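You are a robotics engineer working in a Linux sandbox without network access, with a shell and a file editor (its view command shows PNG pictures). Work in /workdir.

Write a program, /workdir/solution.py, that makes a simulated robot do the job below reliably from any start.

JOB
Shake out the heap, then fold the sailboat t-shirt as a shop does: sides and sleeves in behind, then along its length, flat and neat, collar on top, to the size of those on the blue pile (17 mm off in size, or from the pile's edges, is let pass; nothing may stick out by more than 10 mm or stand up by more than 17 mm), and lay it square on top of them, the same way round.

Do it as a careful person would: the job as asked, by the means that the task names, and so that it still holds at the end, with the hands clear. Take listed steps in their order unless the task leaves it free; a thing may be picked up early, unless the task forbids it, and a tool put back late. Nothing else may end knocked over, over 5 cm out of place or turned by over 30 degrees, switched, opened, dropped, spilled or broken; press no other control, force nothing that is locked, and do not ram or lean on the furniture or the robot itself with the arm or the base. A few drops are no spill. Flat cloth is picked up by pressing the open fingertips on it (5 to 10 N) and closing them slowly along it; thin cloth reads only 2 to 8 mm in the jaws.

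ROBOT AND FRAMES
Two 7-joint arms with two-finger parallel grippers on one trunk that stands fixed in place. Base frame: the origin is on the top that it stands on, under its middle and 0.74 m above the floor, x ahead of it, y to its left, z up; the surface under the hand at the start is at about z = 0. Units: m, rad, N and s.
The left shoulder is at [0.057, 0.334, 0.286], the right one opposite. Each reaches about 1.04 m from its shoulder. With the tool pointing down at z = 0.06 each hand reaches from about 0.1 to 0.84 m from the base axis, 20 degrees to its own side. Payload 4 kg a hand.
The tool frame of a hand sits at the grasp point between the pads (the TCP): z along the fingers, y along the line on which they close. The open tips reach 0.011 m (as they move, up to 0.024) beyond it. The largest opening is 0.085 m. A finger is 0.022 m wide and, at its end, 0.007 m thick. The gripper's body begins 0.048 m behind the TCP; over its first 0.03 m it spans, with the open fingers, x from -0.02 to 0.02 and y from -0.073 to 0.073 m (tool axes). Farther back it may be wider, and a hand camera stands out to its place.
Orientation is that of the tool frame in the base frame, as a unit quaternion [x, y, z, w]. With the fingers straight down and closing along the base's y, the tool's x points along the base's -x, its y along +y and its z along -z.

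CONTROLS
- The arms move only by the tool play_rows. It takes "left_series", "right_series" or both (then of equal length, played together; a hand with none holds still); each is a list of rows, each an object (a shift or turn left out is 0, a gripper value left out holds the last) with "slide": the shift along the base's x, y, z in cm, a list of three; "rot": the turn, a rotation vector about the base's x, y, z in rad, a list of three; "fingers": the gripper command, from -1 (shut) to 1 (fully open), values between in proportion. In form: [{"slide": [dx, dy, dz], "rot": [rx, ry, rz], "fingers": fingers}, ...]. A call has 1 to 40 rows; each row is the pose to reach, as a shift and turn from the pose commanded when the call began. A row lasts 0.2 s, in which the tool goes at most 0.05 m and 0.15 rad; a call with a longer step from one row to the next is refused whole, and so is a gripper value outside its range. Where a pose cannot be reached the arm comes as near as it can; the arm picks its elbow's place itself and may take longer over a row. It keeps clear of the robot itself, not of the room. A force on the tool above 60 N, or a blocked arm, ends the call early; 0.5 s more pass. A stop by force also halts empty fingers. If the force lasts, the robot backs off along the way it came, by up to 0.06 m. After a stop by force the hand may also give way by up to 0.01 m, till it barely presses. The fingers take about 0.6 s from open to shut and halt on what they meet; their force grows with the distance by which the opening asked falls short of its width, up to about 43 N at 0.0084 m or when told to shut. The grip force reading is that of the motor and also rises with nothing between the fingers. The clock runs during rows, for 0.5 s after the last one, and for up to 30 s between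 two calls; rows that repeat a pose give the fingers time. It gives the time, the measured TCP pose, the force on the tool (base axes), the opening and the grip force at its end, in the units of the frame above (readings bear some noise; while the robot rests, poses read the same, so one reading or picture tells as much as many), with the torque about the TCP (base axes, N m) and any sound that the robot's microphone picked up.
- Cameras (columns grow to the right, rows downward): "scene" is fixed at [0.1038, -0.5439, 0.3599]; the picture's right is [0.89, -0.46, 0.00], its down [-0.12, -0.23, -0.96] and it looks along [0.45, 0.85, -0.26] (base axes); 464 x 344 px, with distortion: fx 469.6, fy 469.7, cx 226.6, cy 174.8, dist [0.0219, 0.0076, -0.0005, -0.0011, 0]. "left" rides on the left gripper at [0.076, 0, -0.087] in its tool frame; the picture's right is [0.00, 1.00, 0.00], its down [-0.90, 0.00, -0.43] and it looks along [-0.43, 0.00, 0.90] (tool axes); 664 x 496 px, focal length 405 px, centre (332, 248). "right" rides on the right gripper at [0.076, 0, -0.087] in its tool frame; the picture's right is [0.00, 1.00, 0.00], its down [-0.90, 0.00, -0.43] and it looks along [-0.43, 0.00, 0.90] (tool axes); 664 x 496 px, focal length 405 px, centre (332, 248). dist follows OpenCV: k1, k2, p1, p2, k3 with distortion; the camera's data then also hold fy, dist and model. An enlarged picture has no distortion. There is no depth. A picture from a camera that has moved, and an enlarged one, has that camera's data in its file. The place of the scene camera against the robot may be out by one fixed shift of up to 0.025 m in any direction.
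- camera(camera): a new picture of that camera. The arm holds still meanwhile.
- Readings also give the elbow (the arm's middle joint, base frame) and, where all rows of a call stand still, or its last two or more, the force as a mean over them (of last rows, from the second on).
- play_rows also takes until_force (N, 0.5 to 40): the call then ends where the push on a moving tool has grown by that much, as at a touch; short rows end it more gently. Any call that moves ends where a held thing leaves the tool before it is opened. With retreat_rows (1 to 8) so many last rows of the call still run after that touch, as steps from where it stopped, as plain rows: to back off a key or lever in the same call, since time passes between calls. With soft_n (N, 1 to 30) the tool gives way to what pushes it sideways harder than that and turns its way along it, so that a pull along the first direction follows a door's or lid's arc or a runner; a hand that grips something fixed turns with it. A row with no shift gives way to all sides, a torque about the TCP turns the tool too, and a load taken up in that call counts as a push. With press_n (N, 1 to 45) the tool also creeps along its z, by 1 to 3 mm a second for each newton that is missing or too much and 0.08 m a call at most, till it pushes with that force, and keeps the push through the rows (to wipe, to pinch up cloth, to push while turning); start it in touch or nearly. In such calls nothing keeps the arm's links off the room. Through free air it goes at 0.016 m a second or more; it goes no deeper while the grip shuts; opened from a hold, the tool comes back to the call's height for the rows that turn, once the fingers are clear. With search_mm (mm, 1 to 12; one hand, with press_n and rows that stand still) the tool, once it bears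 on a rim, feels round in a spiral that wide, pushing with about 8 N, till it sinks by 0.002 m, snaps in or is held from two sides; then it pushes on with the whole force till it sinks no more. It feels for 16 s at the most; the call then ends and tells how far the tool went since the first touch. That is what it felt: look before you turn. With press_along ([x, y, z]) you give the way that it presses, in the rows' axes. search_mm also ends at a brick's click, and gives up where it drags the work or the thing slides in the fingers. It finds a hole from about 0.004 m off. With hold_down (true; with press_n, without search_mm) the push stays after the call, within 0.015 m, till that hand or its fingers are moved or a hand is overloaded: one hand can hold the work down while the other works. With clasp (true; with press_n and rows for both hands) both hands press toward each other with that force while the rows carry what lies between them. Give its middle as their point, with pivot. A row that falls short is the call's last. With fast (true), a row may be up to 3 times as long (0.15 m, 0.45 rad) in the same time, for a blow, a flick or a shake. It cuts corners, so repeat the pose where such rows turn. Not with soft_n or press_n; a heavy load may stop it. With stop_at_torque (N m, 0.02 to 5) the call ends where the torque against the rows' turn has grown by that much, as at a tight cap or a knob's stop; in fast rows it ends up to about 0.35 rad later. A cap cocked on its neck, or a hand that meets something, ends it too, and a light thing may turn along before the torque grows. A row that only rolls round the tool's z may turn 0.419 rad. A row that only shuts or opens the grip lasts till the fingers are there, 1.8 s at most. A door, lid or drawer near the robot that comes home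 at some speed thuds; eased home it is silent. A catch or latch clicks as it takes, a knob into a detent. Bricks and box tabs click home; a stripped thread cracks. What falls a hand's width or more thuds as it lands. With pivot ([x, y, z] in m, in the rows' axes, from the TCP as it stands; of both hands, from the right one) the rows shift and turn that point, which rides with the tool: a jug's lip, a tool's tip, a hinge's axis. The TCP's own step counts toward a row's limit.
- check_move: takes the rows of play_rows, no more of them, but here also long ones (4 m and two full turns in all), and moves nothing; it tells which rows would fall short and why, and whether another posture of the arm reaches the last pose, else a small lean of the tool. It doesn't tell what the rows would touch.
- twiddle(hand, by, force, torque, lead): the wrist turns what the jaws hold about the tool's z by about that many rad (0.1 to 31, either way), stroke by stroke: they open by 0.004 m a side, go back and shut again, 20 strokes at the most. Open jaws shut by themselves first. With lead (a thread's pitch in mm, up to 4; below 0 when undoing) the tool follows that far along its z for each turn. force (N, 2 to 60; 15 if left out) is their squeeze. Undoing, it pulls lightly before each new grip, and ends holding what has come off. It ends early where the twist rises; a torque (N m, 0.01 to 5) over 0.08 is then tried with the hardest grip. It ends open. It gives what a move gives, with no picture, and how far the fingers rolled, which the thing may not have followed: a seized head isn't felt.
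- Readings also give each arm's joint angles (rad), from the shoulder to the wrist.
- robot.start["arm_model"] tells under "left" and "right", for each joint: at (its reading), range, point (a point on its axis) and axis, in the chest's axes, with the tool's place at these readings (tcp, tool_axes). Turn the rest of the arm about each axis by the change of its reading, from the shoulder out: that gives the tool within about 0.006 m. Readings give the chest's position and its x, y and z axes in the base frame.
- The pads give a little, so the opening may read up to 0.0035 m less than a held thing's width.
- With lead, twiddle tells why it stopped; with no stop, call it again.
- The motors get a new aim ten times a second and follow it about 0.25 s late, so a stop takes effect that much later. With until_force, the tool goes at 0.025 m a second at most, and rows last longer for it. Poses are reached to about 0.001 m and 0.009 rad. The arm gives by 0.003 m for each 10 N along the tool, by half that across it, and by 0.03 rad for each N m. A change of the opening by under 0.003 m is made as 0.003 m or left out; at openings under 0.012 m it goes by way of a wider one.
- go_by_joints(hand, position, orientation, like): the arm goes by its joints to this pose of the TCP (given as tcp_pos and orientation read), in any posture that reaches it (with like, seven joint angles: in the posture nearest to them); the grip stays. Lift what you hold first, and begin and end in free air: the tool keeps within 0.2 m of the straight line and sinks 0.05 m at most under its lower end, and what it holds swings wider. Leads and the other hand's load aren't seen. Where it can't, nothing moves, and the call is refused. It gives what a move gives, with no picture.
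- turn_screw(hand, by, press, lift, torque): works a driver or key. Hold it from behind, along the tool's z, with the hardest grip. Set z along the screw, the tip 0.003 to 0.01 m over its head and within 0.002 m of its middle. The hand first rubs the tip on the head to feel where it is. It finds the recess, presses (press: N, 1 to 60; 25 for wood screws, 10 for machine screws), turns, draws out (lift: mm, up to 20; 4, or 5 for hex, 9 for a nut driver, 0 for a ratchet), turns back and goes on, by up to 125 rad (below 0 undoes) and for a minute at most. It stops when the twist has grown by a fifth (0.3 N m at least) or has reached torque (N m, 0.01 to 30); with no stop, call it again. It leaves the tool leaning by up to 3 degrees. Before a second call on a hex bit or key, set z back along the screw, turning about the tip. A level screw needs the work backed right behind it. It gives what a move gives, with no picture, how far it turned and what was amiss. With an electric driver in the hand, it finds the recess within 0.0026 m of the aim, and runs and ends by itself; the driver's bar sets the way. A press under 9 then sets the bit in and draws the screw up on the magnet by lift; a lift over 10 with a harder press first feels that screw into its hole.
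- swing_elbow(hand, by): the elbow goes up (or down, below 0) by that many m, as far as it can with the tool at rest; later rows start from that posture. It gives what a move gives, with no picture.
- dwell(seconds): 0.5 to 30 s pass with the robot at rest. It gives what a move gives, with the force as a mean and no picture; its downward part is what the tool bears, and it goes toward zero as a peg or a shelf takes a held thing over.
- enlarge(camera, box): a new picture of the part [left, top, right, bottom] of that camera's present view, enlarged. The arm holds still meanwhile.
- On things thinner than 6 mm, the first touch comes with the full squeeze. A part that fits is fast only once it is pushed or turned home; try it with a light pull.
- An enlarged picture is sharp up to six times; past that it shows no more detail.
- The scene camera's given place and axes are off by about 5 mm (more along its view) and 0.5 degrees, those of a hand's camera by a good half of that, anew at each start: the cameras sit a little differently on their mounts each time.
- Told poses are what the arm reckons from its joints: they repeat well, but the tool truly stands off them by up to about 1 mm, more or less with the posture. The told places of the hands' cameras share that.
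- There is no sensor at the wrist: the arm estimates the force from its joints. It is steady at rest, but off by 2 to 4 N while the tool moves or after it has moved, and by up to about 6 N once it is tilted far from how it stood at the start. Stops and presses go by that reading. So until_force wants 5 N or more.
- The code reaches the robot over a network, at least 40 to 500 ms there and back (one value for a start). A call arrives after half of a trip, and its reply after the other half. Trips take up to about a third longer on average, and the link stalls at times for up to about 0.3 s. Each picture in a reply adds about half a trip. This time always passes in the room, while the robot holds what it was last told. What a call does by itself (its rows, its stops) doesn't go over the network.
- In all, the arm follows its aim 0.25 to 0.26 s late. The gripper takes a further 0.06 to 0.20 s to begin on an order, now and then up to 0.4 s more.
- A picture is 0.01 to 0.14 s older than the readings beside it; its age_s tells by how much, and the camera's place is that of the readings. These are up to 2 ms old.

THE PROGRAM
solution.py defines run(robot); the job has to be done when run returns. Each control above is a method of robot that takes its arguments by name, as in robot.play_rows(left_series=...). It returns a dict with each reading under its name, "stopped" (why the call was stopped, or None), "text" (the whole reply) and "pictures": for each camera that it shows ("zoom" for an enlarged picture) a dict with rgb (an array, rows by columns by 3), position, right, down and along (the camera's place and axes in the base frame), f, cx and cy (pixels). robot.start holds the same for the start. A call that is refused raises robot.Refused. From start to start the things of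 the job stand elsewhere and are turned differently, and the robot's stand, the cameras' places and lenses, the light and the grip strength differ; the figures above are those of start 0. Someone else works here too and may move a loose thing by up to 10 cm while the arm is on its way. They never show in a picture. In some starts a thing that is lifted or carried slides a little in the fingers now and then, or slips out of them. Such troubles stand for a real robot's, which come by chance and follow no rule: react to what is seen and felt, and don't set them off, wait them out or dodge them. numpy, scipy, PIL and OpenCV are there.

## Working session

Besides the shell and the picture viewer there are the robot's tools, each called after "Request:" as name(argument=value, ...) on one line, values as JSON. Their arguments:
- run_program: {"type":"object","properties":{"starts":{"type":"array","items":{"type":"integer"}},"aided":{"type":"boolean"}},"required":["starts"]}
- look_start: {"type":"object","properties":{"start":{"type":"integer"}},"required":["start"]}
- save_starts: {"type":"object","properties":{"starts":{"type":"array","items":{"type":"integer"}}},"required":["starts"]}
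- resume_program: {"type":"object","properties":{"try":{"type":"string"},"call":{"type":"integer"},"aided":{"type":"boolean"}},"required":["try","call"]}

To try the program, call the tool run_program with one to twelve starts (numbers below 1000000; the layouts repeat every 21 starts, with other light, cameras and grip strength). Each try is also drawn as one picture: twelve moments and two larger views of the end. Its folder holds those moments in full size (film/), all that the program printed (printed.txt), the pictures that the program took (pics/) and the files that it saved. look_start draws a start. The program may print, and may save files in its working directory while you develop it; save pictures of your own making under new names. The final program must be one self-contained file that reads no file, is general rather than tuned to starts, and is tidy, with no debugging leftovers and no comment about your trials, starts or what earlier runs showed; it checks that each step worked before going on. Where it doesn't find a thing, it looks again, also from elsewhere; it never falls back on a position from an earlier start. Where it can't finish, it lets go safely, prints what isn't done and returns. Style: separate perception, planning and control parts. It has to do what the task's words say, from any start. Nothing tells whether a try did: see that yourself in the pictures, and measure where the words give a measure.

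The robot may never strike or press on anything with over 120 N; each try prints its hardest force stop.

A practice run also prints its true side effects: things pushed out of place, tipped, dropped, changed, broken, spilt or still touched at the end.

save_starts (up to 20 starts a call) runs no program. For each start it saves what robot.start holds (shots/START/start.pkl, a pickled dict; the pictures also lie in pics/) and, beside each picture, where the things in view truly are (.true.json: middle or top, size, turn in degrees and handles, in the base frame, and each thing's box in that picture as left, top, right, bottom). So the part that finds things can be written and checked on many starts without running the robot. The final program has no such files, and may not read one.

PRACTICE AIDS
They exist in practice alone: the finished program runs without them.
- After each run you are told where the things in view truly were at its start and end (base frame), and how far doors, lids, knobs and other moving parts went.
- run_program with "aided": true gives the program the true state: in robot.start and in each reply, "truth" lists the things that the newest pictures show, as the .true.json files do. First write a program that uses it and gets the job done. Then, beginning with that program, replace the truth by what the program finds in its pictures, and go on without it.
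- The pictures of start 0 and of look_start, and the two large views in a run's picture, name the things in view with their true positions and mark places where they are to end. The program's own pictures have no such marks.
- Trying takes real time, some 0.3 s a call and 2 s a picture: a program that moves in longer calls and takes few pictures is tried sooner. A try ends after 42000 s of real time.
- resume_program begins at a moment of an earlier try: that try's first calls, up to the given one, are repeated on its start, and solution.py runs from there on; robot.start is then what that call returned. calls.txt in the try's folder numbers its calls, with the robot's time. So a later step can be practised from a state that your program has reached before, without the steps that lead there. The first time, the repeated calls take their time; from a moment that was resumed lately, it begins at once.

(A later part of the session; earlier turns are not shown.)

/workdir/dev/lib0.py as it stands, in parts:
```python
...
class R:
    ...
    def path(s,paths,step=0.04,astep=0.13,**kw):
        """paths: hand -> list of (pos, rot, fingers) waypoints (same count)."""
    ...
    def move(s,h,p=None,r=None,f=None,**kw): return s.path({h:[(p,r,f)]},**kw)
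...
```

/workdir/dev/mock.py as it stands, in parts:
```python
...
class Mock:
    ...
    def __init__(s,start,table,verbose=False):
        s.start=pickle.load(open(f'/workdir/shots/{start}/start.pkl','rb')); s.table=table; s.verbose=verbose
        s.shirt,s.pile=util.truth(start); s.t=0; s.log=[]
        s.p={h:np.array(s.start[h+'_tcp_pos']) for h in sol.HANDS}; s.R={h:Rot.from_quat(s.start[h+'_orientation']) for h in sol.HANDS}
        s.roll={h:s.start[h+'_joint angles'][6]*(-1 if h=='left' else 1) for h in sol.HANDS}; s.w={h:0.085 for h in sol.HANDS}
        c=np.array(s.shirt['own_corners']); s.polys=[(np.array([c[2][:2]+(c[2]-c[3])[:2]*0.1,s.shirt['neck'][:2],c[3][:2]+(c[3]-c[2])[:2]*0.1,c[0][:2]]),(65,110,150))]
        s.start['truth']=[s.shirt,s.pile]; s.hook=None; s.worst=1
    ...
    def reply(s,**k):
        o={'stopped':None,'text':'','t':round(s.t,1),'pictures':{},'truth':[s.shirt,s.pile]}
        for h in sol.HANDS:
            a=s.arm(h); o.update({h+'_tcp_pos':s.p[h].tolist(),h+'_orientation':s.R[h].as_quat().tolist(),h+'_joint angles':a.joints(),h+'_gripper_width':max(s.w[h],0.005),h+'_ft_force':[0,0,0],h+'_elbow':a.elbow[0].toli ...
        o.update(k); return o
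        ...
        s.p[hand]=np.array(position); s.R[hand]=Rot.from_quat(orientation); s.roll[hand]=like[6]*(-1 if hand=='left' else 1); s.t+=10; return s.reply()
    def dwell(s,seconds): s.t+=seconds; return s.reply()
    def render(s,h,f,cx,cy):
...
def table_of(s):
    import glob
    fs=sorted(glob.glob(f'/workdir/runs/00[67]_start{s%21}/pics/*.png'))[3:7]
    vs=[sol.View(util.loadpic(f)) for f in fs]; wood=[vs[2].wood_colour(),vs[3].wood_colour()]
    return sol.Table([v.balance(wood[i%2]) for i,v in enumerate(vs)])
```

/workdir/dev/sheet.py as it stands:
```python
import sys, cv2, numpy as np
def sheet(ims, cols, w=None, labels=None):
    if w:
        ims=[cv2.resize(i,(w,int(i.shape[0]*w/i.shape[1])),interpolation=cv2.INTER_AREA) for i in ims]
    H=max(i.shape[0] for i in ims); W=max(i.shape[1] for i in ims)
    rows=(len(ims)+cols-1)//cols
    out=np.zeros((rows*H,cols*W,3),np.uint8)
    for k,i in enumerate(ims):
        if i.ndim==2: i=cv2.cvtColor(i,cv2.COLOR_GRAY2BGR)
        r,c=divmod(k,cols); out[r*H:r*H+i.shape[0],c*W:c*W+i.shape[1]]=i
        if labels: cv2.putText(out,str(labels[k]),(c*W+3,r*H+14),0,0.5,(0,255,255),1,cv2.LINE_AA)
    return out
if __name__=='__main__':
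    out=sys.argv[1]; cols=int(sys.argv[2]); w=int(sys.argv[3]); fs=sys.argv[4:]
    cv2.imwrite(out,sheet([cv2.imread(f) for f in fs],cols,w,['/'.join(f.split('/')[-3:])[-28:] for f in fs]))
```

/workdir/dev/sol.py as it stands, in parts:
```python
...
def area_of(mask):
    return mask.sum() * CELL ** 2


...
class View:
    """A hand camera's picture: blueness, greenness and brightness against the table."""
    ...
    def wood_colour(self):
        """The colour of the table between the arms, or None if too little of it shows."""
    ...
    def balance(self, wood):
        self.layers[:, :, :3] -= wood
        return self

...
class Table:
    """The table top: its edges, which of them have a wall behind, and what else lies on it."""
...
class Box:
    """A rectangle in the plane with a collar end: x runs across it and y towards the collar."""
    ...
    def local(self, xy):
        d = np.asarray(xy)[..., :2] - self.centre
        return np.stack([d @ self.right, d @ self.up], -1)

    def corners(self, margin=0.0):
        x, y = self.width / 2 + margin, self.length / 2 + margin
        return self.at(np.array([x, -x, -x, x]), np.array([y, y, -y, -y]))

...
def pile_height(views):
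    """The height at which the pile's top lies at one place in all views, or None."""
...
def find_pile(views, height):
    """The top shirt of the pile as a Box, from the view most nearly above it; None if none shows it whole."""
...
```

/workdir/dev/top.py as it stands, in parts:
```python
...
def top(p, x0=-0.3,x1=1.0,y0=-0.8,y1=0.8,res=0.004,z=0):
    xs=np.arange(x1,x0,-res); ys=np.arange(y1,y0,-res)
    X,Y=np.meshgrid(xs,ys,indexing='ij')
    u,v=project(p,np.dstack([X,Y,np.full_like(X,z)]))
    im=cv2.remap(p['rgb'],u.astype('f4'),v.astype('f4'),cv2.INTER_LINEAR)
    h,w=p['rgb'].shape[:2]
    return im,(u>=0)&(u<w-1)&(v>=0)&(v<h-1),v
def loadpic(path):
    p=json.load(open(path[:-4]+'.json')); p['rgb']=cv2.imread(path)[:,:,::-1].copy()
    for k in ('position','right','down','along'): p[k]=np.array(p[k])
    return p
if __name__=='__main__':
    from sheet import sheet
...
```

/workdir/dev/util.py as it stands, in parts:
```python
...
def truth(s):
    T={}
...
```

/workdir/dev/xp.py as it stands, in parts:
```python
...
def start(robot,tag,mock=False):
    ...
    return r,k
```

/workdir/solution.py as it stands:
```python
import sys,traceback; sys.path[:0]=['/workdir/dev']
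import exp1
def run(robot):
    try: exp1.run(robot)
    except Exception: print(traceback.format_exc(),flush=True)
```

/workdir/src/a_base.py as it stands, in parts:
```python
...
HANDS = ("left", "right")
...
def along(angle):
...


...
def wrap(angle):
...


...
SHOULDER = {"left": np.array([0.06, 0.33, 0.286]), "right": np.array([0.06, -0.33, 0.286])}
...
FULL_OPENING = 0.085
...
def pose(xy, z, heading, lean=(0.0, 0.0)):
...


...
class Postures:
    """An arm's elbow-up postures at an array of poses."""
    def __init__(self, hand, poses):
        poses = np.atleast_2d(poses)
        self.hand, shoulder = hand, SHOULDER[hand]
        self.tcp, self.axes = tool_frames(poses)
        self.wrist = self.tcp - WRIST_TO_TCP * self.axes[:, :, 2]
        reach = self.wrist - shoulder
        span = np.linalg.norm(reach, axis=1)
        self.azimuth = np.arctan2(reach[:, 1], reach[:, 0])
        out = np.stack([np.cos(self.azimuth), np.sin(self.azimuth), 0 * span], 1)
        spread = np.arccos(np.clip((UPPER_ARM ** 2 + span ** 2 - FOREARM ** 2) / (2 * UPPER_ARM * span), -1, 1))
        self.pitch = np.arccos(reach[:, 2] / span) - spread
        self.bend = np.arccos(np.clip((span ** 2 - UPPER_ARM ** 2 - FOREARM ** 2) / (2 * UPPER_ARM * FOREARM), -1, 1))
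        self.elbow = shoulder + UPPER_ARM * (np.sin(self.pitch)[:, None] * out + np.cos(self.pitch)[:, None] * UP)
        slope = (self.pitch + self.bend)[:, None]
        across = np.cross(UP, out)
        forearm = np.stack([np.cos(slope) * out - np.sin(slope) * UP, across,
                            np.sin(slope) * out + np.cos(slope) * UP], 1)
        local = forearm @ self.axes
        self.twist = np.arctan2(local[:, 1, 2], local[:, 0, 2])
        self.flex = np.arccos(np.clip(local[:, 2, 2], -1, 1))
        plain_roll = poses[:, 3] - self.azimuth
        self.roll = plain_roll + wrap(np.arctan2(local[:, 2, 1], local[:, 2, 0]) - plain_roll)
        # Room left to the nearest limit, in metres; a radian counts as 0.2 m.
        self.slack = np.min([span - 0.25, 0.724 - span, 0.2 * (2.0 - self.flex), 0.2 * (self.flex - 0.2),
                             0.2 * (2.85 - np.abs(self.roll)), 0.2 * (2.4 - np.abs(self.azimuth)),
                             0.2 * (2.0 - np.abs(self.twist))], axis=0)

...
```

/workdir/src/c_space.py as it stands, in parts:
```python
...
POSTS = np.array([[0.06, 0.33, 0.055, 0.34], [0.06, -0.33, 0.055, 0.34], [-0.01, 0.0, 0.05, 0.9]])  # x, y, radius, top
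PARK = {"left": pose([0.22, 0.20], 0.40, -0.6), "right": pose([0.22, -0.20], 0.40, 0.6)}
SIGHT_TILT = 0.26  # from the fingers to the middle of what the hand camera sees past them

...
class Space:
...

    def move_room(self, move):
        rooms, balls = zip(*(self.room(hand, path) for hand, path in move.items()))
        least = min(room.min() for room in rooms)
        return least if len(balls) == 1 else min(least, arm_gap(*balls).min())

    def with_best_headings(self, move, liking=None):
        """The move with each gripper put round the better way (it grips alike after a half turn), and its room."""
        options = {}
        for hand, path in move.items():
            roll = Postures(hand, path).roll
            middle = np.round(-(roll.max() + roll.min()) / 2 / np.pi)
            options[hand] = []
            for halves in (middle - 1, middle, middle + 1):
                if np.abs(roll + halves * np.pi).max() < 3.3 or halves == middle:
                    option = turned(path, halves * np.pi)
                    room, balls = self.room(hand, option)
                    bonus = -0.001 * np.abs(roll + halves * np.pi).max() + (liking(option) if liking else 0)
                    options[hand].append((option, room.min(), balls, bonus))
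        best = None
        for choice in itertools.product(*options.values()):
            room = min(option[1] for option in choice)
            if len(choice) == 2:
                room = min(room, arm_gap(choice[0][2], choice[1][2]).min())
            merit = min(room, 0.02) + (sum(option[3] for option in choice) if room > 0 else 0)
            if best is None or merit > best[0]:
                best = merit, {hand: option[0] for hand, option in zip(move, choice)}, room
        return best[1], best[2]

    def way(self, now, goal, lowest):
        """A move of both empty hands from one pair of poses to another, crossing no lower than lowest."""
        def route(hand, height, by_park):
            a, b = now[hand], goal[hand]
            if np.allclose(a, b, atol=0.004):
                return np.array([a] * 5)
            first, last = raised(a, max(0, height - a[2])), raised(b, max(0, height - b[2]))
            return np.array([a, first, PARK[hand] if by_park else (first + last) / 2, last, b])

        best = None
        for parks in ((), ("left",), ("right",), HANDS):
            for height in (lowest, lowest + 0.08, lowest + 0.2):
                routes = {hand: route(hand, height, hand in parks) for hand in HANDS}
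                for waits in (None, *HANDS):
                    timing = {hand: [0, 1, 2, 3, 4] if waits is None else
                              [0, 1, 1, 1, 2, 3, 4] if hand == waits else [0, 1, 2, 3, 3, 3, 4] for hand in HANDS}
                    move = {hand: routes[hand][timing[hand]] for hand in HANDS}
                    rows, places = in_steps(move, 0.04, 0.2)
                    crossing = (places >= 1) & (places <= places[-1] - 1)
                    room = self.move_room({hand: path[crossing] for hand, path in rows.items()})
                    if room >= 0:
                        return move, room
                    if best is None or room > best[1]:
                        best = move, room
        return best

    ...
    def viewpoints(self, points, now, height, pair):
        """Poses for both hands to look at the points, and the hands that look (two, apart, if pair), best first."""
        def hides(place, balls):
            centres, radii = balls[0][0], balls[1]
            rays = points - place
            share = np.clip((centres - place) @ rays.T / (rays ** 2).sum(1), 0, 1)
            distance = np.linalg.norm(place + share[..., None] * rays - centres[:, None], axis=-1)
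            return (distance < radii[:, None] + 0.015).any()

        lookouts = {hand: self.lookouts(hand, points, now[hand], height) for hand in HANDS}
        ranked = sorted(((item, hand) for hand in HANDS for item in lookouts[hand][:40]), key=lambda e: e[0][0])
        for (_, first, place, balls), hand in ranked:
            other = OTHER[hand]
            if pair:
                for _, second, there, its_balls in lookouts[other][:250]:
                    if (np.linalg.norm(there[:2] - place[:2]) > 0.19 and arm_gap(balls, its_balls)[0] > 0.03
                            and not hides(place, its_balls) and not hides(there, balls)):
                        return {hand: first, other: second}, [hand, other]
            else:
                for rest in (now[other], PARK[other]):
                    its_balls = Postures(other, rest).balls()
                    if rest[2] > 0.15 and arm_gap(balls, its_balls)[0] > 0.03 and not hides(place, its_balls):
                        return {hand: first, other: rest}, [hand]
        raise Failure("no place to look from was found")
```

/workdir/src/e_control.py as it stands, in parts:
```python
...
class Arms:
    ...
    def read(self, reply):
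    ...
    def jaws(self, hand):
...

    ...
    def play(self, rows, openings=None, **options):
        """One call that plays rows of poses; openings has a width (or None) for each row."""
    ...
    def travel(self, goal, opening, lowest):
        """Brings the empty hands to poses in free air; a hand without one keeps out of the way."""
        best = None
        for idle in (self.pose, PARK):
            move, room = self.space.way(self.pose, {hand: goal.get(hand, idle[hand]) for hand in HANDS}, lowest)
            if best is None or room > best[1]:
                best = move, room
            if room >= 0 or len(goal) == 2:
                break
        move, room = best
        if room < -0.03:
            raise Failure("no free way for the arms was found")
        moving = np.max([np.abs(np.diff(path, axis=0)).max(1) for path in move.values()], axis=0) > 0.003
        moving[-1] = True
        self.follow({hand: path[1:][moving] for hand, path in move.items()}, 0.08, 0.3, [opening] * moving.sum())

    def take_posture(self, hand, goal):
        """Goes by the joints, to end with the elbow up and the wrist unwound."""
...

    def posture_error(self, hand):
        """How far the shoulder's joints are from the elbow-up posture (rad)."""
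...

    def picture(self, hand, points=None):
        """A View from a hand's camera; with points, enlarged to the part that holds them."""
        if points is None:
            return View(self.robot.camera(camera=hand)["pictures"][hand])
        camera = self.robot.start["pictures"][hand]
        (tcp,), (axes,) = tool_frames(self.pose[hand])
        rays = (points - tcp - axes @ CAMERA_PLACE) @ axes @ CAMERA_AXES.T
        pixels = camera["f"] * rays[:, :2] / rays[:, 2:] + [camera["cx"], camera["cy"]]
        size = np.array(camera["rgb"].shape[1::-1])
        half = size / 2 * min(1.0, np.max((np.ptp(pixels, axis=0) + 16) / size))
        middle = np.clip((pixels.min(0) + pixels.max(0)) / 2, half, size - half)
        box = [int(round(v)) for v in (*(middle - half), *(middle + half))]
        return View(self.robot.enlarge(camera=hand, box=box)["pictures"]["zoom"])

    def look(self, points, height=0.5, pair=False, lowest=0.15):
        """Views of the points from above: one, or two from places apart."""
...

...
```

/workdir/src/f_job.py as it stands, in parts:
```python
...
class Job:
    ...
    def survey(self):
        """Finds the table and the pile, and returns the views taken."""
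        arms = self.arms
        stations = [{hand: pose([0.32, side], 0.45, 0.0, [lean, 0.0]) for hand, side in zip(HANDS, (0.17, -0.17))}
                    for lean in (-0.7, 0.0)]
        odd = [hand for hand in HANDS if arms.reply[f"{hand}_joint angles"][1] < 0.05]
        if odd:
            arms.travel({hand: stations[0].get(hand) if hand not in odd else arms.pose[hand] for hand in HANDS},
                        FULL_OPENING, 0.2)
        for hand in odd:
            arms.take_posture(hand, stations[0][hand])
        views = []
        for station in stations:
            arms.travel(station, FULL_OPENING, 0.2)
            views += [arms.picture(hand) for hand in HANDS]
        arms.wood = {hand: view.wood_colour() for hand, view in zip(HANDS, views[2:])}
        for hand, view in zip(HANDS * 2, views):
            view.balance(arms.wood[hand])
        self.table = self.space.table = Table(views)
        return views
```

```bash
cd /workdir/dev && cat > topv.py <<'E'
"""topv.py out cols cx cy half res files... : pictures redrawn from above (x up, y left) with a 5 cm grid."""
import sys,cv2,numpy as np
from top import top,loadpic
from sheet import sheet
def tv(f,cx,cy,half,res,z=0.004,grid=0.05):
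    p=loadpic(f); im,ok,_=top(p,cx-half,cx+half,cy-half,cy+half,res,z); im=im[:,:,::-1].astype('f4'); im=np.clip(im*125/np.median(im[ok]),0,255).astype('u1').copy()
    for x in np.arange(np.ceil((cx-half)/grid)*grid,cx+half,grid):
        for y in np.arange(np.ceil((cy-half)/grid)*grid,cy+half,grid):
            cv2.circle(im,(int(round((cy+half-y)/res)),int(round((cx+half-x)/res))),1,(0,255,255) if round(x/grid)%2==0 and round(y/grid)%2==0 else (255,255,255),-1)
    return im
if __name__=='__main__':
    out,cols=sys.argv[1],int(sys.argv[2]); cx,cy,half,res=map(float,sys.argv[3:7]); fs=sys.argv[7:]
    cv2.imwrite(out,sheet([tv(f,cx,cy,half,res) for f in fs],cols,None,[f.replace('/pics','').split('runs/')[-1] for f in fs]))
E
python3 topv.py ../view/a.png 3 0.5 -0.1 0.3 0.001 ../runs/007_start{8,71,75}/pics/038_zoom.png ../runs/007_start29/pics/036_zoom.png ../runs/007_start{8,71}/pics/022_zoom.png
```

```text
(no output)
```

View /workdir/view/a.png

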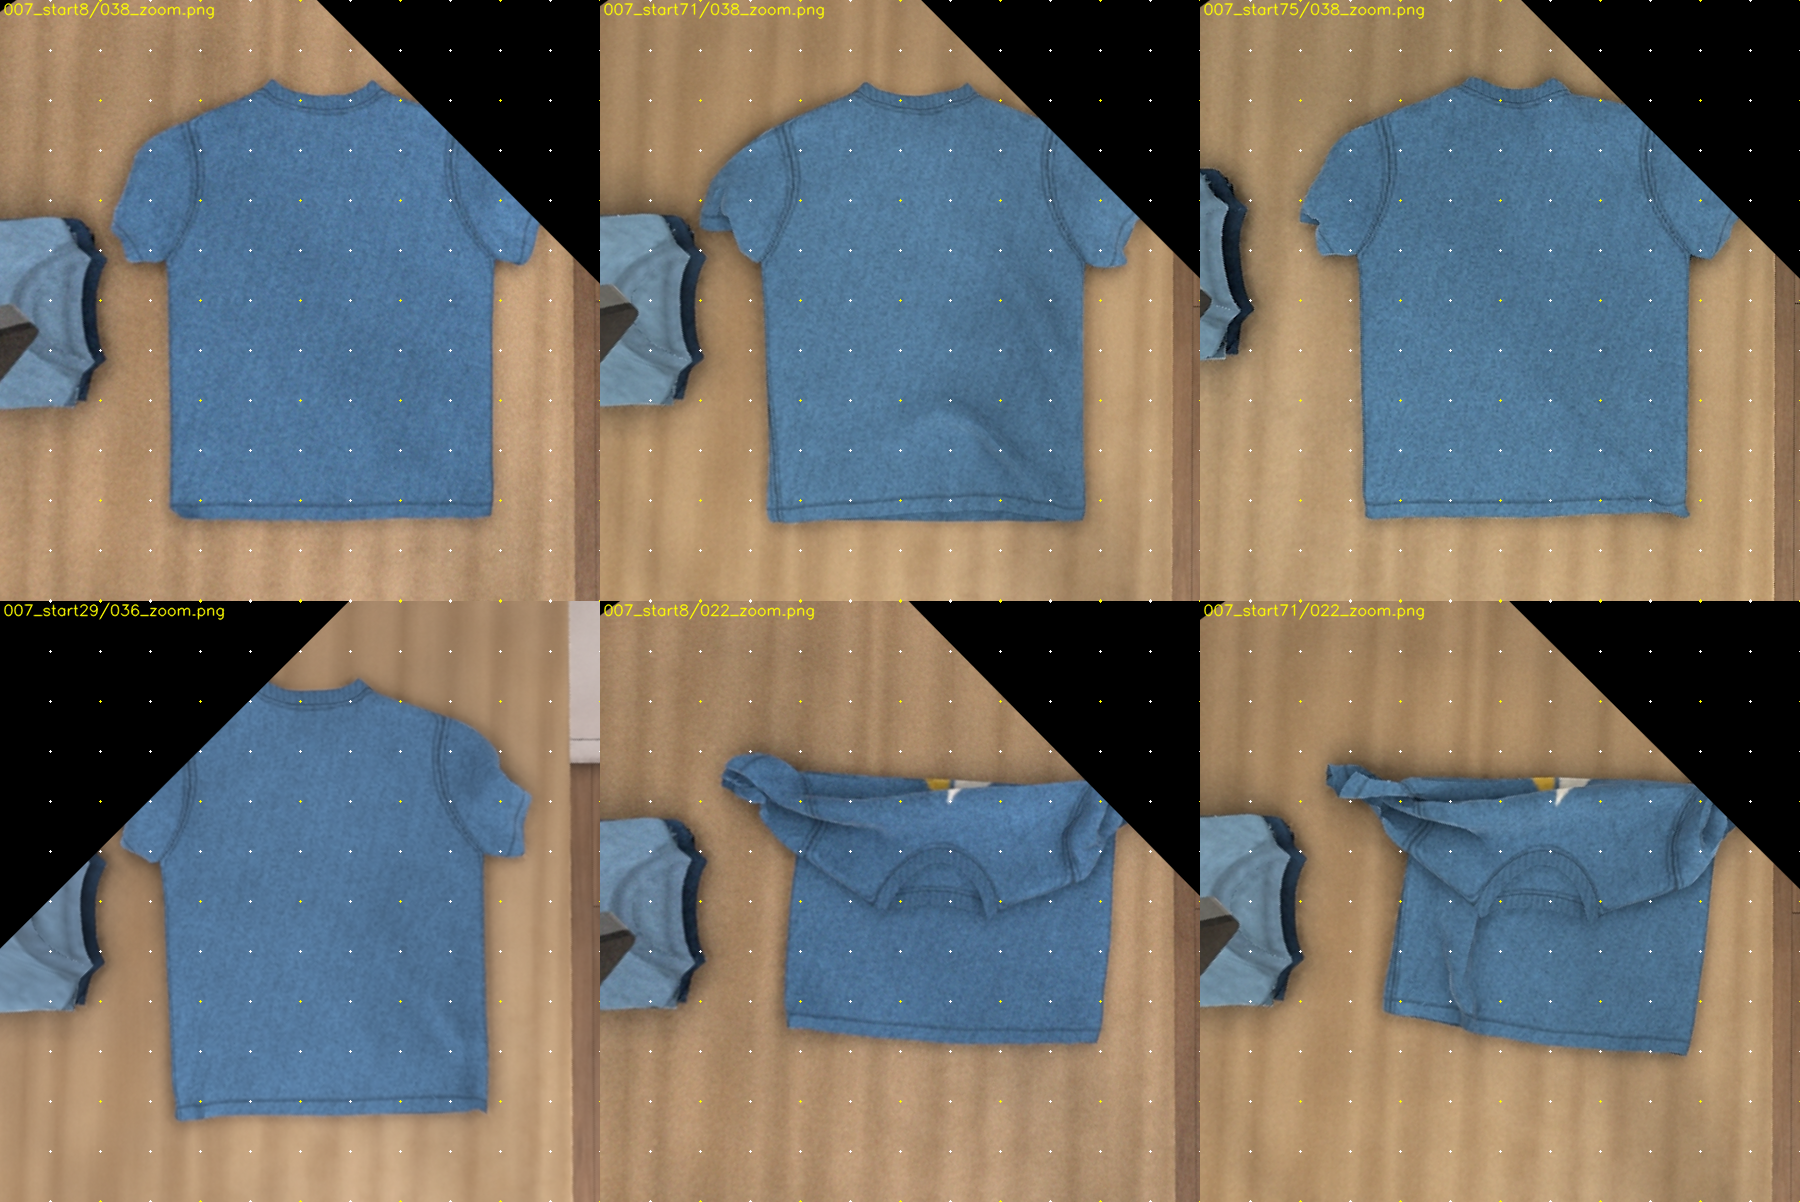

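```bash
cd /workdir && grep -h "press_n" runs/007_*/log.txt | sed -E 's/ q=\[[^]]*\]//g; s/ F=\[[^]]*\]//g' | cut -c1-170; for s in 8 12 29 33 71 75; do grep -B1 "press_n" runs/007_start$s/log.txt | grep -o " t=[0-9.]*" | tr '\n' ' '; echo; done; grep '^#' runs/007_start75/log.txt | tail -1 | cut -c1-600;  grep '^#' runs/007_start50/log.txt | tail -1 | cut -c1-600
cd dev; python3 - <<'E'
import pickle,numpy as np,sol,util,glob,cv2
d=pickle.load(open('/workdir/shots/0/start.pkl','rb'))
print([j['range'] for j in d['arm_model']['left']['joints']] if 'joints' in d['arm_model']['left'] else d['arm_model']['left'])
ims=[]
for s in (18,39):
    fs=sorted(glob.glob(f'/workdir/runs/007_start{s}/pics/*.png'))[3:7]
    vs=[sol.View(util.loadpic(f)) for f in fs]; wood=[vs[2].wood_colour(),vs[3].wood_colour()]
    T=sol.Table([v.balance(wood[i%2]) for i,v in enumerate(vs)]); print(np.round(T.corners,2).tolist(),T.walls)
    ims+=[cv2.imread(f) for f in fs]
cv2.imwrite('../view/a.png',util.sheet(ims,4,400))
E
```

```text
#9 play_rows n=9 {'press_n': 7.0} real=475 t=23.9 l:[0.6, 0.035, 0.026] w=0.0048 g=26.8 r:[0.705, -0.132, 0.027] w=0.0063 g=13.6
#20 play_rows n=9 {'press_n': 7.0} real=321 t=55.5 l:[0.533, -0.011, 0.028] w=0.0044 g=25.1 r:[0.526, -0.261, 0.027] w=0.0067 g=6.4
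#9 play_rows n=9 {'press_n': 7.0} real=471 t=20.3 l:[0.62, 0.056, 0.026] w=0.0052 g=28.3 r:[0.667, -0.138, 0.029] w=0.0060 g=19.3
#20 play_rows n=9 {'press_n': 7.0} real=87 t=44.6 l:[0.393, -0.004, 0.026] w=0.0032 g=25.9 r:[0.357, -0.291, 0.026] w=0.0024 g=36.8
#9 play_rows n=9 {'press_n': 7.0} real=451 t=19.2 l:[0.6, 0.036, 0.027] w=0.0051 g=24.7 r:[0.706, -0.133, 0.028] w=0.0061 g=19.9
#20 play_rows n=9 {'press_n': 7.0} real=203 t=48.2 l:[0.518, -0.048, 0.028] w=0.0070 g=6.4 r:[0.51, -0.223, 0.028] w=0.0026 g=33.9
#9 play_rows n=9 {'press_n': 7.0} real=225 t=18.2 l:[0.619, 0.056, 0.027] w=0.0052 g=21.5 r:[0.666, -0.138, 0.029] w=0.0068 g=13.6
#20 play_rows n=9 {'press_n': 7.0} real=232 t=47.7 l:[0.562, 0.008, 0.027] w=0.0088 g=3.5 r:[0.58, -0.301, 0.026] w=0.0021 g=11.2
#9 play_rows n=9 {'press_n': 7.0} real=454 t=19.6 l:[0.599, 0.036, 0.026] w=0.0045 g=35.6 r:[0.707, -0.132, 0.029] w=0.0064 g=16.0
#20 play_rows n=9 {'press_n': 7.0} real=222 t=47.8 r:[0.508, -0.139, 0.028] w=0.0077 g=6.2
#9 play_rows n=9 {'press_n': 7.0} real=461 t=23.1 l:[0.62, 0.055, 0.026] w=0.0059 g=15.3 r:[0.666, -0.139, 0.029] w=0.0059 g=13.3
#20 play_rows n=9 {'press_n': 7.0} real=90 t=53.1 l:[0.391, 0.004, 0.026] w=0.0020 g=29.8 r:[0.348, -0.289, 0.026] w=0.0023 g=18.8
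#9 play_rows n=9 {'press_n': 7.0} real=249 t=18.8 l:[0.599, 0.036, 0.026] w=0.0048 g=36.4 r:[0.707, -0.132, 0.029] w=0.0052 g=42.9
#20 play_rows n=9 {'press_n': 7.0} real=65 t=46.4 l:[0.379, 0.02, 0.026] w=0.0015 g=42.6 r:[0.351, -0.29, 0.026] w=0.0015 g=42.0
#9 play_rows n=9 {'press_n': 7.0} real=477 t=21.5 l:[0.62, 0.055, 0.026] w=0.0053 g=22.4 r:[0.667, -0.139, 0.028] w=0.0069 g=12.3
#20 play_rows n=9 {'press_n': 7.0} real=86 t=45.3 l:[0.378, 0.01, 0.026] w=0.0021 g=18.5 r:[0.357, -0.299, 0.026] w=0.0023 g=22.3
 t=12.8  t=21.5  t=41.9  t=45.3 
 t=14.7  t=23.9  t=47.1  t=55.5 
 t=11.9  t=20.3  t=41.1  t=44.6 
 t=10.8  t=19.2  t=40.2  t=48.2 
 t=14.3  t=23.1  t=49.8  t=53.1 
 t=14.0  t=18.8  t=43.3  t=46.4 
#30 play_rows n=10 {'fast': True} real=9 t=71.5 l:[0.674, -0.026, 0.171] w=0.0405 g=0.0 F=[-0.3, -0.3, 0.6] q=[0.5, 1.3, 0.7, 0.1, -0.7, 1.8, -2.0] r:[0.69, -0.209, 0.164] w=0.0405 g=0.0 F=[-0.9, 0.3, -0.9] q=[-2.6, -1.1, -1.8, 0.8, -1.1, 1.7, -1.3] !! left hand out of reach, approached as far as the arm can: row 8 (row 8: joint 4 at its end (1 is at the shoulder); short by 0.018 m and 0.07 rad)
#25 play_rows n=15 {} real=73 t=60.3 l:[0.354, 0.02, 0.101] w=0.0023 g=13.9 F=[-0.8, 0.0, 2.7] q=[-2.2, -0.5, -2.9, 1.9, -0.1, 0.6, -2.3] r:[0.347, -0.291, 0.093] w=0.0021 g=11.2 F=[0.9, -1.4, -0.7] q=[-2.1, -0.9, -1.6, 2.3, -1.1, 1.1, -0.4] !! left hand out of reach, approached as far as the arm can: row 13 (row 13: the arm would meet the other arm; short by 0.011 m and 0.017 rad)
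{'at': [-0.62221, 0.54175, -1.43309, 1.74987, 0.55205, 1.34547, 2.22023], 'range': [[-3.05433, 3.05433], [-2.19911, 2.19911], [-3.05433, 3.05433], [0.03491, 2.53073], [-3.05433, 3.05433], [-2.04204, 2.04204], [-3.05433, 3.05433]], 'point': [[0.06, 0.33, -0.1283], [0.0569, 0.3344, 0.0], [0.1413, 0.4028, 0.1803], [0.2256, 0.4621, 0.3638], [0.3441, 0.2961, 0.3207], [0.4062, 0.2136, 0.2972], [0.4063, 0.2134, 0.1297]], 'axis': [[0.0, 0.0, -1.0], [-0.5828, 0.8126, 0.0], [0.419, 0.3005, 0.8568], [0.6096, 0.6062, -0.5108], [0.5875, -0.7781, -0.2224], [0.7981, 0.6025, 0.0006], [0.0012, -0.0005, -1.0]], 'slides': [False, False, False, False, False, False, False], 'tcp': [0.4065, 0.2133, -0.0123], 'tool_axes': [[-1.0, 0.0028, -0.0012], [0.0028, 1.0, -0.0005], [0.0012, -0.0005, -1.0]]}
[[0.73, -0.37], [0.74, -0.3], [0.74, 0.38], [0.73, 0.42], [0.64, 0.43], [0.05, 0.42], [-0.06, 0.34], [-0.06, -0.33], [0.04, -0.37], [0.1, -0.38]] [[ 0.9999957  -0.00293254  0.73688833]]
[[0.72, -0.37], [0.73, -0.36], [0.73, 0.38], [0.72, 0.42], [0.58, 0.43], [0.03, 0.43], [-0.06, 0.35], [-0.06, -0.34], [0.1, -0.38]] [[ 0.99999635 -0.00270269  0.73295949]]
```

View /workdir/view/a.png

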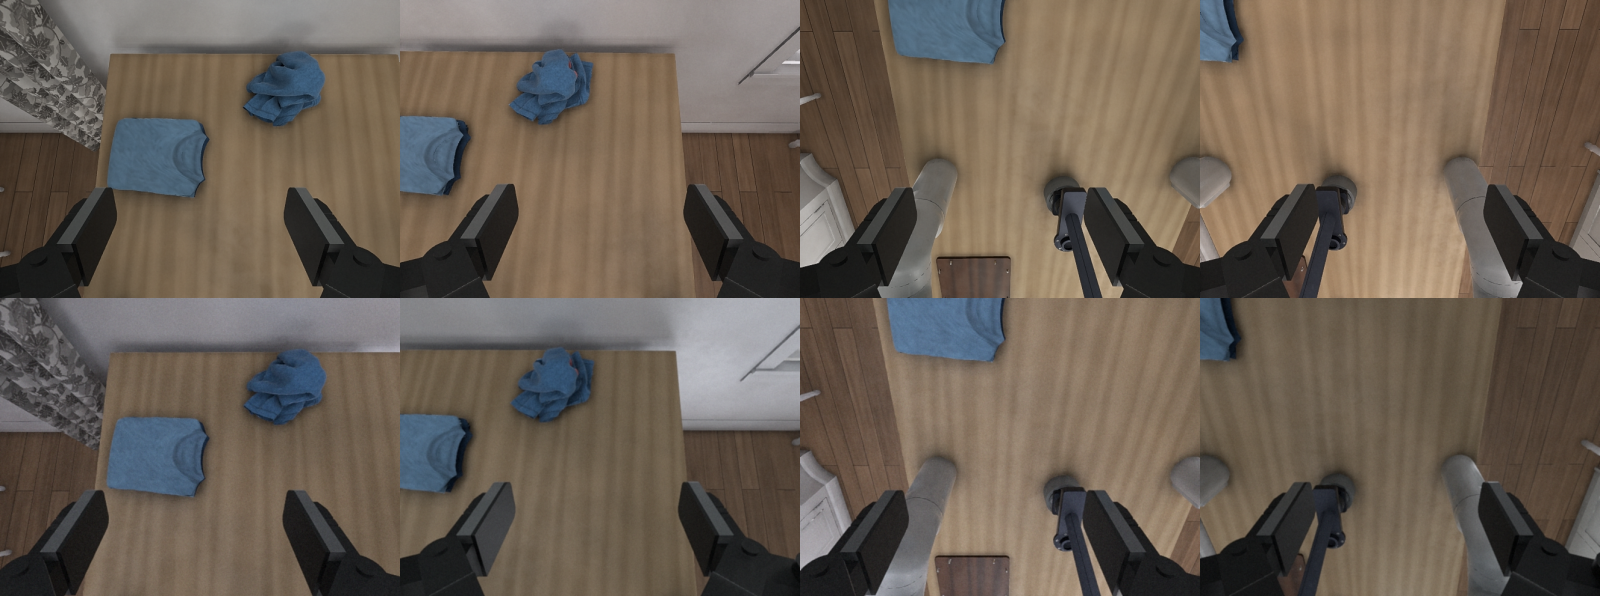

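```bash
cd /workdir && python3 - <<'E'
s=open('src/a_base.py').read()
s=s.replace("""                             0.2 * (2.0 - np.abs(self.twist))], axis=0)""","""                             0.2 * (2.0 - np.abs(self.twist)), 0.2 * self.pitch], axis=0)""")
open('src/a_base.py','w').write(s)
s=open('src/c_space.py').read()
s=s.replace('''PARK = {"left": pose([0.22, 0.20], 0.40, -0.6), "right": pose([0.22, -0.20], 0.40, 0.6)}\n''','')
s=s.replace('''    def way(self, now, goal, lowest):
''','''    def parks(self, hand):
        """Poses in which a hand waits, the one farthest from the other arm first."""
        side = 1 if hand == "left" else -1
        poses = np.array([pose(SHOULDER[hand][:2] + 0.33 * along(side * a), 0.20, side * a)
                          for a in (0.6, 0.2, -0.2, -0.6, -1.0)])
        room = self.room(hand, poses)[0]
        return poses[room >= min(0.01, room.max())]

    def way(self, now, goal, lowest):
''')
s=s.replace("PARK[hand] if by_park","self.parks(hand)[0] if by_park")
s=s.replace("""                    room = self.move_room({hand: path[crossing] for hand, path in rows.items()})
""","""                    room = self.move_room({hand: path[crossing] for hand, path in rows.items()}, resting)
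""")
s=s.replace("""        best = None
        for parks in""","""        best, resting = None, [hand for hand in HANDS if np.allclose(now[hand], goal[hand], atol=0.004)]
        for parks in""")
s=s.replace("""    def move_room(self, move):
        rooms, balls = zip(*(self.room(hand, path) for hand, path in move.items()))
        least = min(room.min() for room in rooms)
""","""    def move_room(self, move, resting=()):
        rooms, balls = zip(*(self.room(hand, path) for hand, path in move.items()))
        least = min(1.0 if hand in resting else room.min() for hand, room in zip(move, rooms))
""")
s=s.replace("for rest in (now[other], PARK[other]):","for rest in (now[other], *self.parks(other)):")
open('src/c_space.py','w').write(s)
s=open('src/e_control.py').read()
s=s.replace("for idle in (self.pose, PARK):","for idle in (self.pose, {hand: self.space.parks(hand)[0] for hand in HANDS}):")
s=s.replace('''    def picture(self''','''    def raise_elbows(self):
        for hand in HANDS:
            if Postures(hand, self.pose[hand]).elbow[0, 2] - self.reply[f"{hand}_elbow"][2] > 0.01:
                self.read(self.robot.swing_elbow(hand=hand, by=0.3))

    def picture(self''')
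open('src/e_control.py','w').write(s)
s=open('src/f_job.py').read()
a=s.index("        stations = "); b=s.index("        for hand, view in zip(HANDS * 2")
s=s[:a]+'''        sides = dict(zip(HANDS, (1, -1)))
        near = {hand: pose([0.40, 0.17 * side], 0.43, 0.0) for hand, side in sides.items()}
        far = {hand: pose([0.46, 0.17 * side], 0.44, -side * (np.pi - 0.15), [-0.2, 0.0]) for hand, side in sides.items()}
        odd = [hand for hand in HANDS if arms.reply[f"{hand}_joint angles"][1] < 0.0]
        if odd:
            arms.travel({hand: arms.pose[hand] if hand in odd else near[hand] for hand in HANDS}, FULL_OPENING, 0.2)
        for hand in odd:
            arms.take_posture(hand, near[hand])
        views = []
        for station in (near, far):
            arms.travel(station, FULL_OPENING, 0.2)
            views += [arms.picture(hand) for hand in HANDS]
        arms.wood = {hand: view.wood_colour() for hand, view in zip(HANDS, views)}
'''+s[b:]
open('src/f_job.py','w').write(s)
s=open('dev/logger.py').read()
s=s.replace("""q={np.round(o[h+'_joint angles'],1).tolist()}\"""","""q={np.round(o[h+'_joint angles'],1).tolist()} e={np.round(o[h+'_elbow'],2).tolist()}\"""")
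open('dev/logger.py','w').write(s)
s=open('dev/mock.py').read()
s=s.replace("    def dwell(","    def swing_elbow(s,hand,by): s.t+=2; return s.reply()\n    def dwell(")
open('dev/mock.py','w').write(s)
E
cat > dev/exp2.py <<'E'
from xp import *
def run(robot,mock=None):
    r,k=start(robot,'e2',mock is not None)
    job=Job(r); a=job.arms
    views=job.survey(); T=job.table
    print('TABLE',np.round(T.corners,3).tolist(),T.walls.tolist(),'clutter',area_of(T.clutter),a.wood)
    pickle.dump((T,a.wood),open('table.pkl','wb')) if mock is None else None
    pile=find_pile(views,0.031); print('pile',pile and (pile.centre,pile.angle,pile.width,pile.length),'h',pile_height(views))
    def sw(l): print('SWIVEL',l,[round(a.posture_error(h),2) for h in HANDS],[np.round(np.array(a.reply[h+'_elbow'])-Postures(h,a.pose[h]).elbow[0],2) for h in HANDS])
    sw('survey')
    if k%2==0: a.raise_elbows(); sw('raised')
    a.play({h:a.pose[h][None] for h in HANDS},[0.0]); print('EMPTY',[a.jaws(h) for h in HANDS])
    sh,pl=__import__('util').truth(int(os.getcwd().split('start')[-1]) if mock is None else mock)
    tp=Box(pl['centre'][:2],np.radians(pl['yaw']+90),0.18,0.22,0.031); job.space.pile=tp
    vs=a.look(np.c_[tp.corners(0.04),[0.03]*4],0.42,pair=True,lowest=0.2); sw('pile')
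    pile=find_pile(vs,0.031); print('PILE',pile and (tp.local(pile.centre),wrap(pile.angle-tp.angle),pile.width,pile.length),'h',pile_height(vs))
    c=np.array(sh['centre'][:2]); pts=np.array([[*(c+0.15*along(q)),0] for q in np.arange(8)*np.pi/4]+[[*c,0.12]])
    vs=a.look(pts,0.45,pair=True,lowest=0.2); sw('heap')
    for i in range(2):
        a.travel({h:job.space.parks(h)[0] for h in HANDS},0.05,0.2); sw('park')
        a.travel({'left':pose([0.33,0.02],0.17,0.5),'right':pose([0.40,-0.2],0.17,-1.0)},0.05,0.2); sw('low')
    print('done',time.strftime('%X'))
E
cat > dev/t9.py <<'E'
import sys,io,contextlib,traceback,mock,exp2,sol,numpy as np
for s in (0,1,2,5,6,8,10,14,16,17,19,20):
    m=mock.Mock(s,mock.table_of(s),True)
    buf=io.StringIO()
    try:
        with contextlib.redirect_stdout(buf): exp2.run(m,s)
    except Exception: print(buf.getvalue()[-200:], traceback.format_exc()[-400:])
    print(s,'t',round(m.t),'worst',round(m.worst,3),*[l for l in buf.getvalue().split('\n') if 'PILE' in l])
E
sed -i 's/runs\/00\[67\]_start/runs\/006_start/' dev/mock.py; python3 dev/build.py; cd dev; time python3 t9.py | cut -c1-250
```

```text
0 t 24 worst -0.006 PILE (array([-0., -0.]), np.float64(0.0004849707687455407), np.float64(0.18249503168849868), np.float64(0.22215022174228566)) h None
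1 t 26 worst 0.002 PILE (array([-0., -0.]), np.float64(-0.0009022926423449817), np.float64(0.1823990614965998), np.float64(0.22196142414236736)) h None
2 t 24 worst 0.022 PILE (array([ 0.   , -0.001]), np.float64(0.0014763827091766046), np.float64(0.1820062150149943), np.float64(0.22137668355566426)) h 0.031
5 t 37 worst -0.004 PILE (array([-0., -0.]), np.float64(-0.0008608761838280188), np.float64(0.18231685400294978), np.float64(0.2226778034994173)) h None
6 t 27 worst -0.003 PILE (array([ 0., -0.]), np.float64(-0.0006529263051833212), np.float64(0.1819590789727717), np.float64(0.2222371656543028)) h 0.031
8 t 24 worst -0.008 PILE (array([-0.   , -0.001]), np.float64(-0.00010941417107535045), np.float64(0.18207698582114507), np.float64(0.2215159934871906)) h None
10 t 26 worst -0.001 PILE (array([ 0., -0.]), np.float64(0.0010967967759061281), np.float64(0.1822493817745347), np.float64(0.22209664979851124)) h None
14 t 24 worst 0.007 PILE (array([-0.   , -0.001]), np.float64(-0.0008742088700586237), np.float64(0.18249182036373215), np.float64(0.22135955791495315)) h None
16 t 36 worst -0.06 PILE (array([ 0., -0.]), np.float64(0.0004537155706723084), np.float64(0.18257808352256555), np.float64(0.22205344654526946)) h None
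mera': 'left', 'box': [159, 40, 538, 323]} real=0 t=None
#15 enlarge n=0 {'camera': 'right', 'box': [155, 0, 509, 264]} real=0 t=None
SWIVEL heap [0.0, 0.0] [array([0., 0., 0.]), array([0., 0., 0.])]
 s)
                                          ~~~~~~~~^^^^^
  File "/workdir/dev/exp2.py", line 20, in run
    a.travel({h:job.space.parks(h)[0] for h in HANDS},0.05,0.2); sw('park')
    ~~~~~~~~^^^^^^^^^^^^^^^^^^^^^^^^^^^^^^^^^^^^^^^^^^^^^^^^^^^
  File "/workdir/dev/sol.py", line 652, in travel
    raise Failure("no free way for the arms was found")
sol.Failure: no free way for the arms was found

17 t 25 worst -0.038 PILE (array([-0., -0.]), np.float64(0.0004791042150689151), np.float64(0.18236060500447837), np.float64(0.22219497071343913)) h None
19 t 25 worst 0.007 PILE (array([-0.   , -0.001]), np.float64(-0.00020021213277310324), np.float64(0.18197870369883795), np.float64(0.221629442081637)) h 0.031
20 t 37 worst -0.0 PILE (array([ 0.   , -0.001]), np.float64(0.00020021213277310324), np.float64(0.18197870369883795), np.float64(0.221629442081637)) h None
real	0m9.313s
user	0m9.720s
sys	0m0.585s
```

```bash
cd /workdir && sed -i 's/exp1/exp2/g' solution.py && rm -rf /tmp/var
```

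```text
(no output)
```

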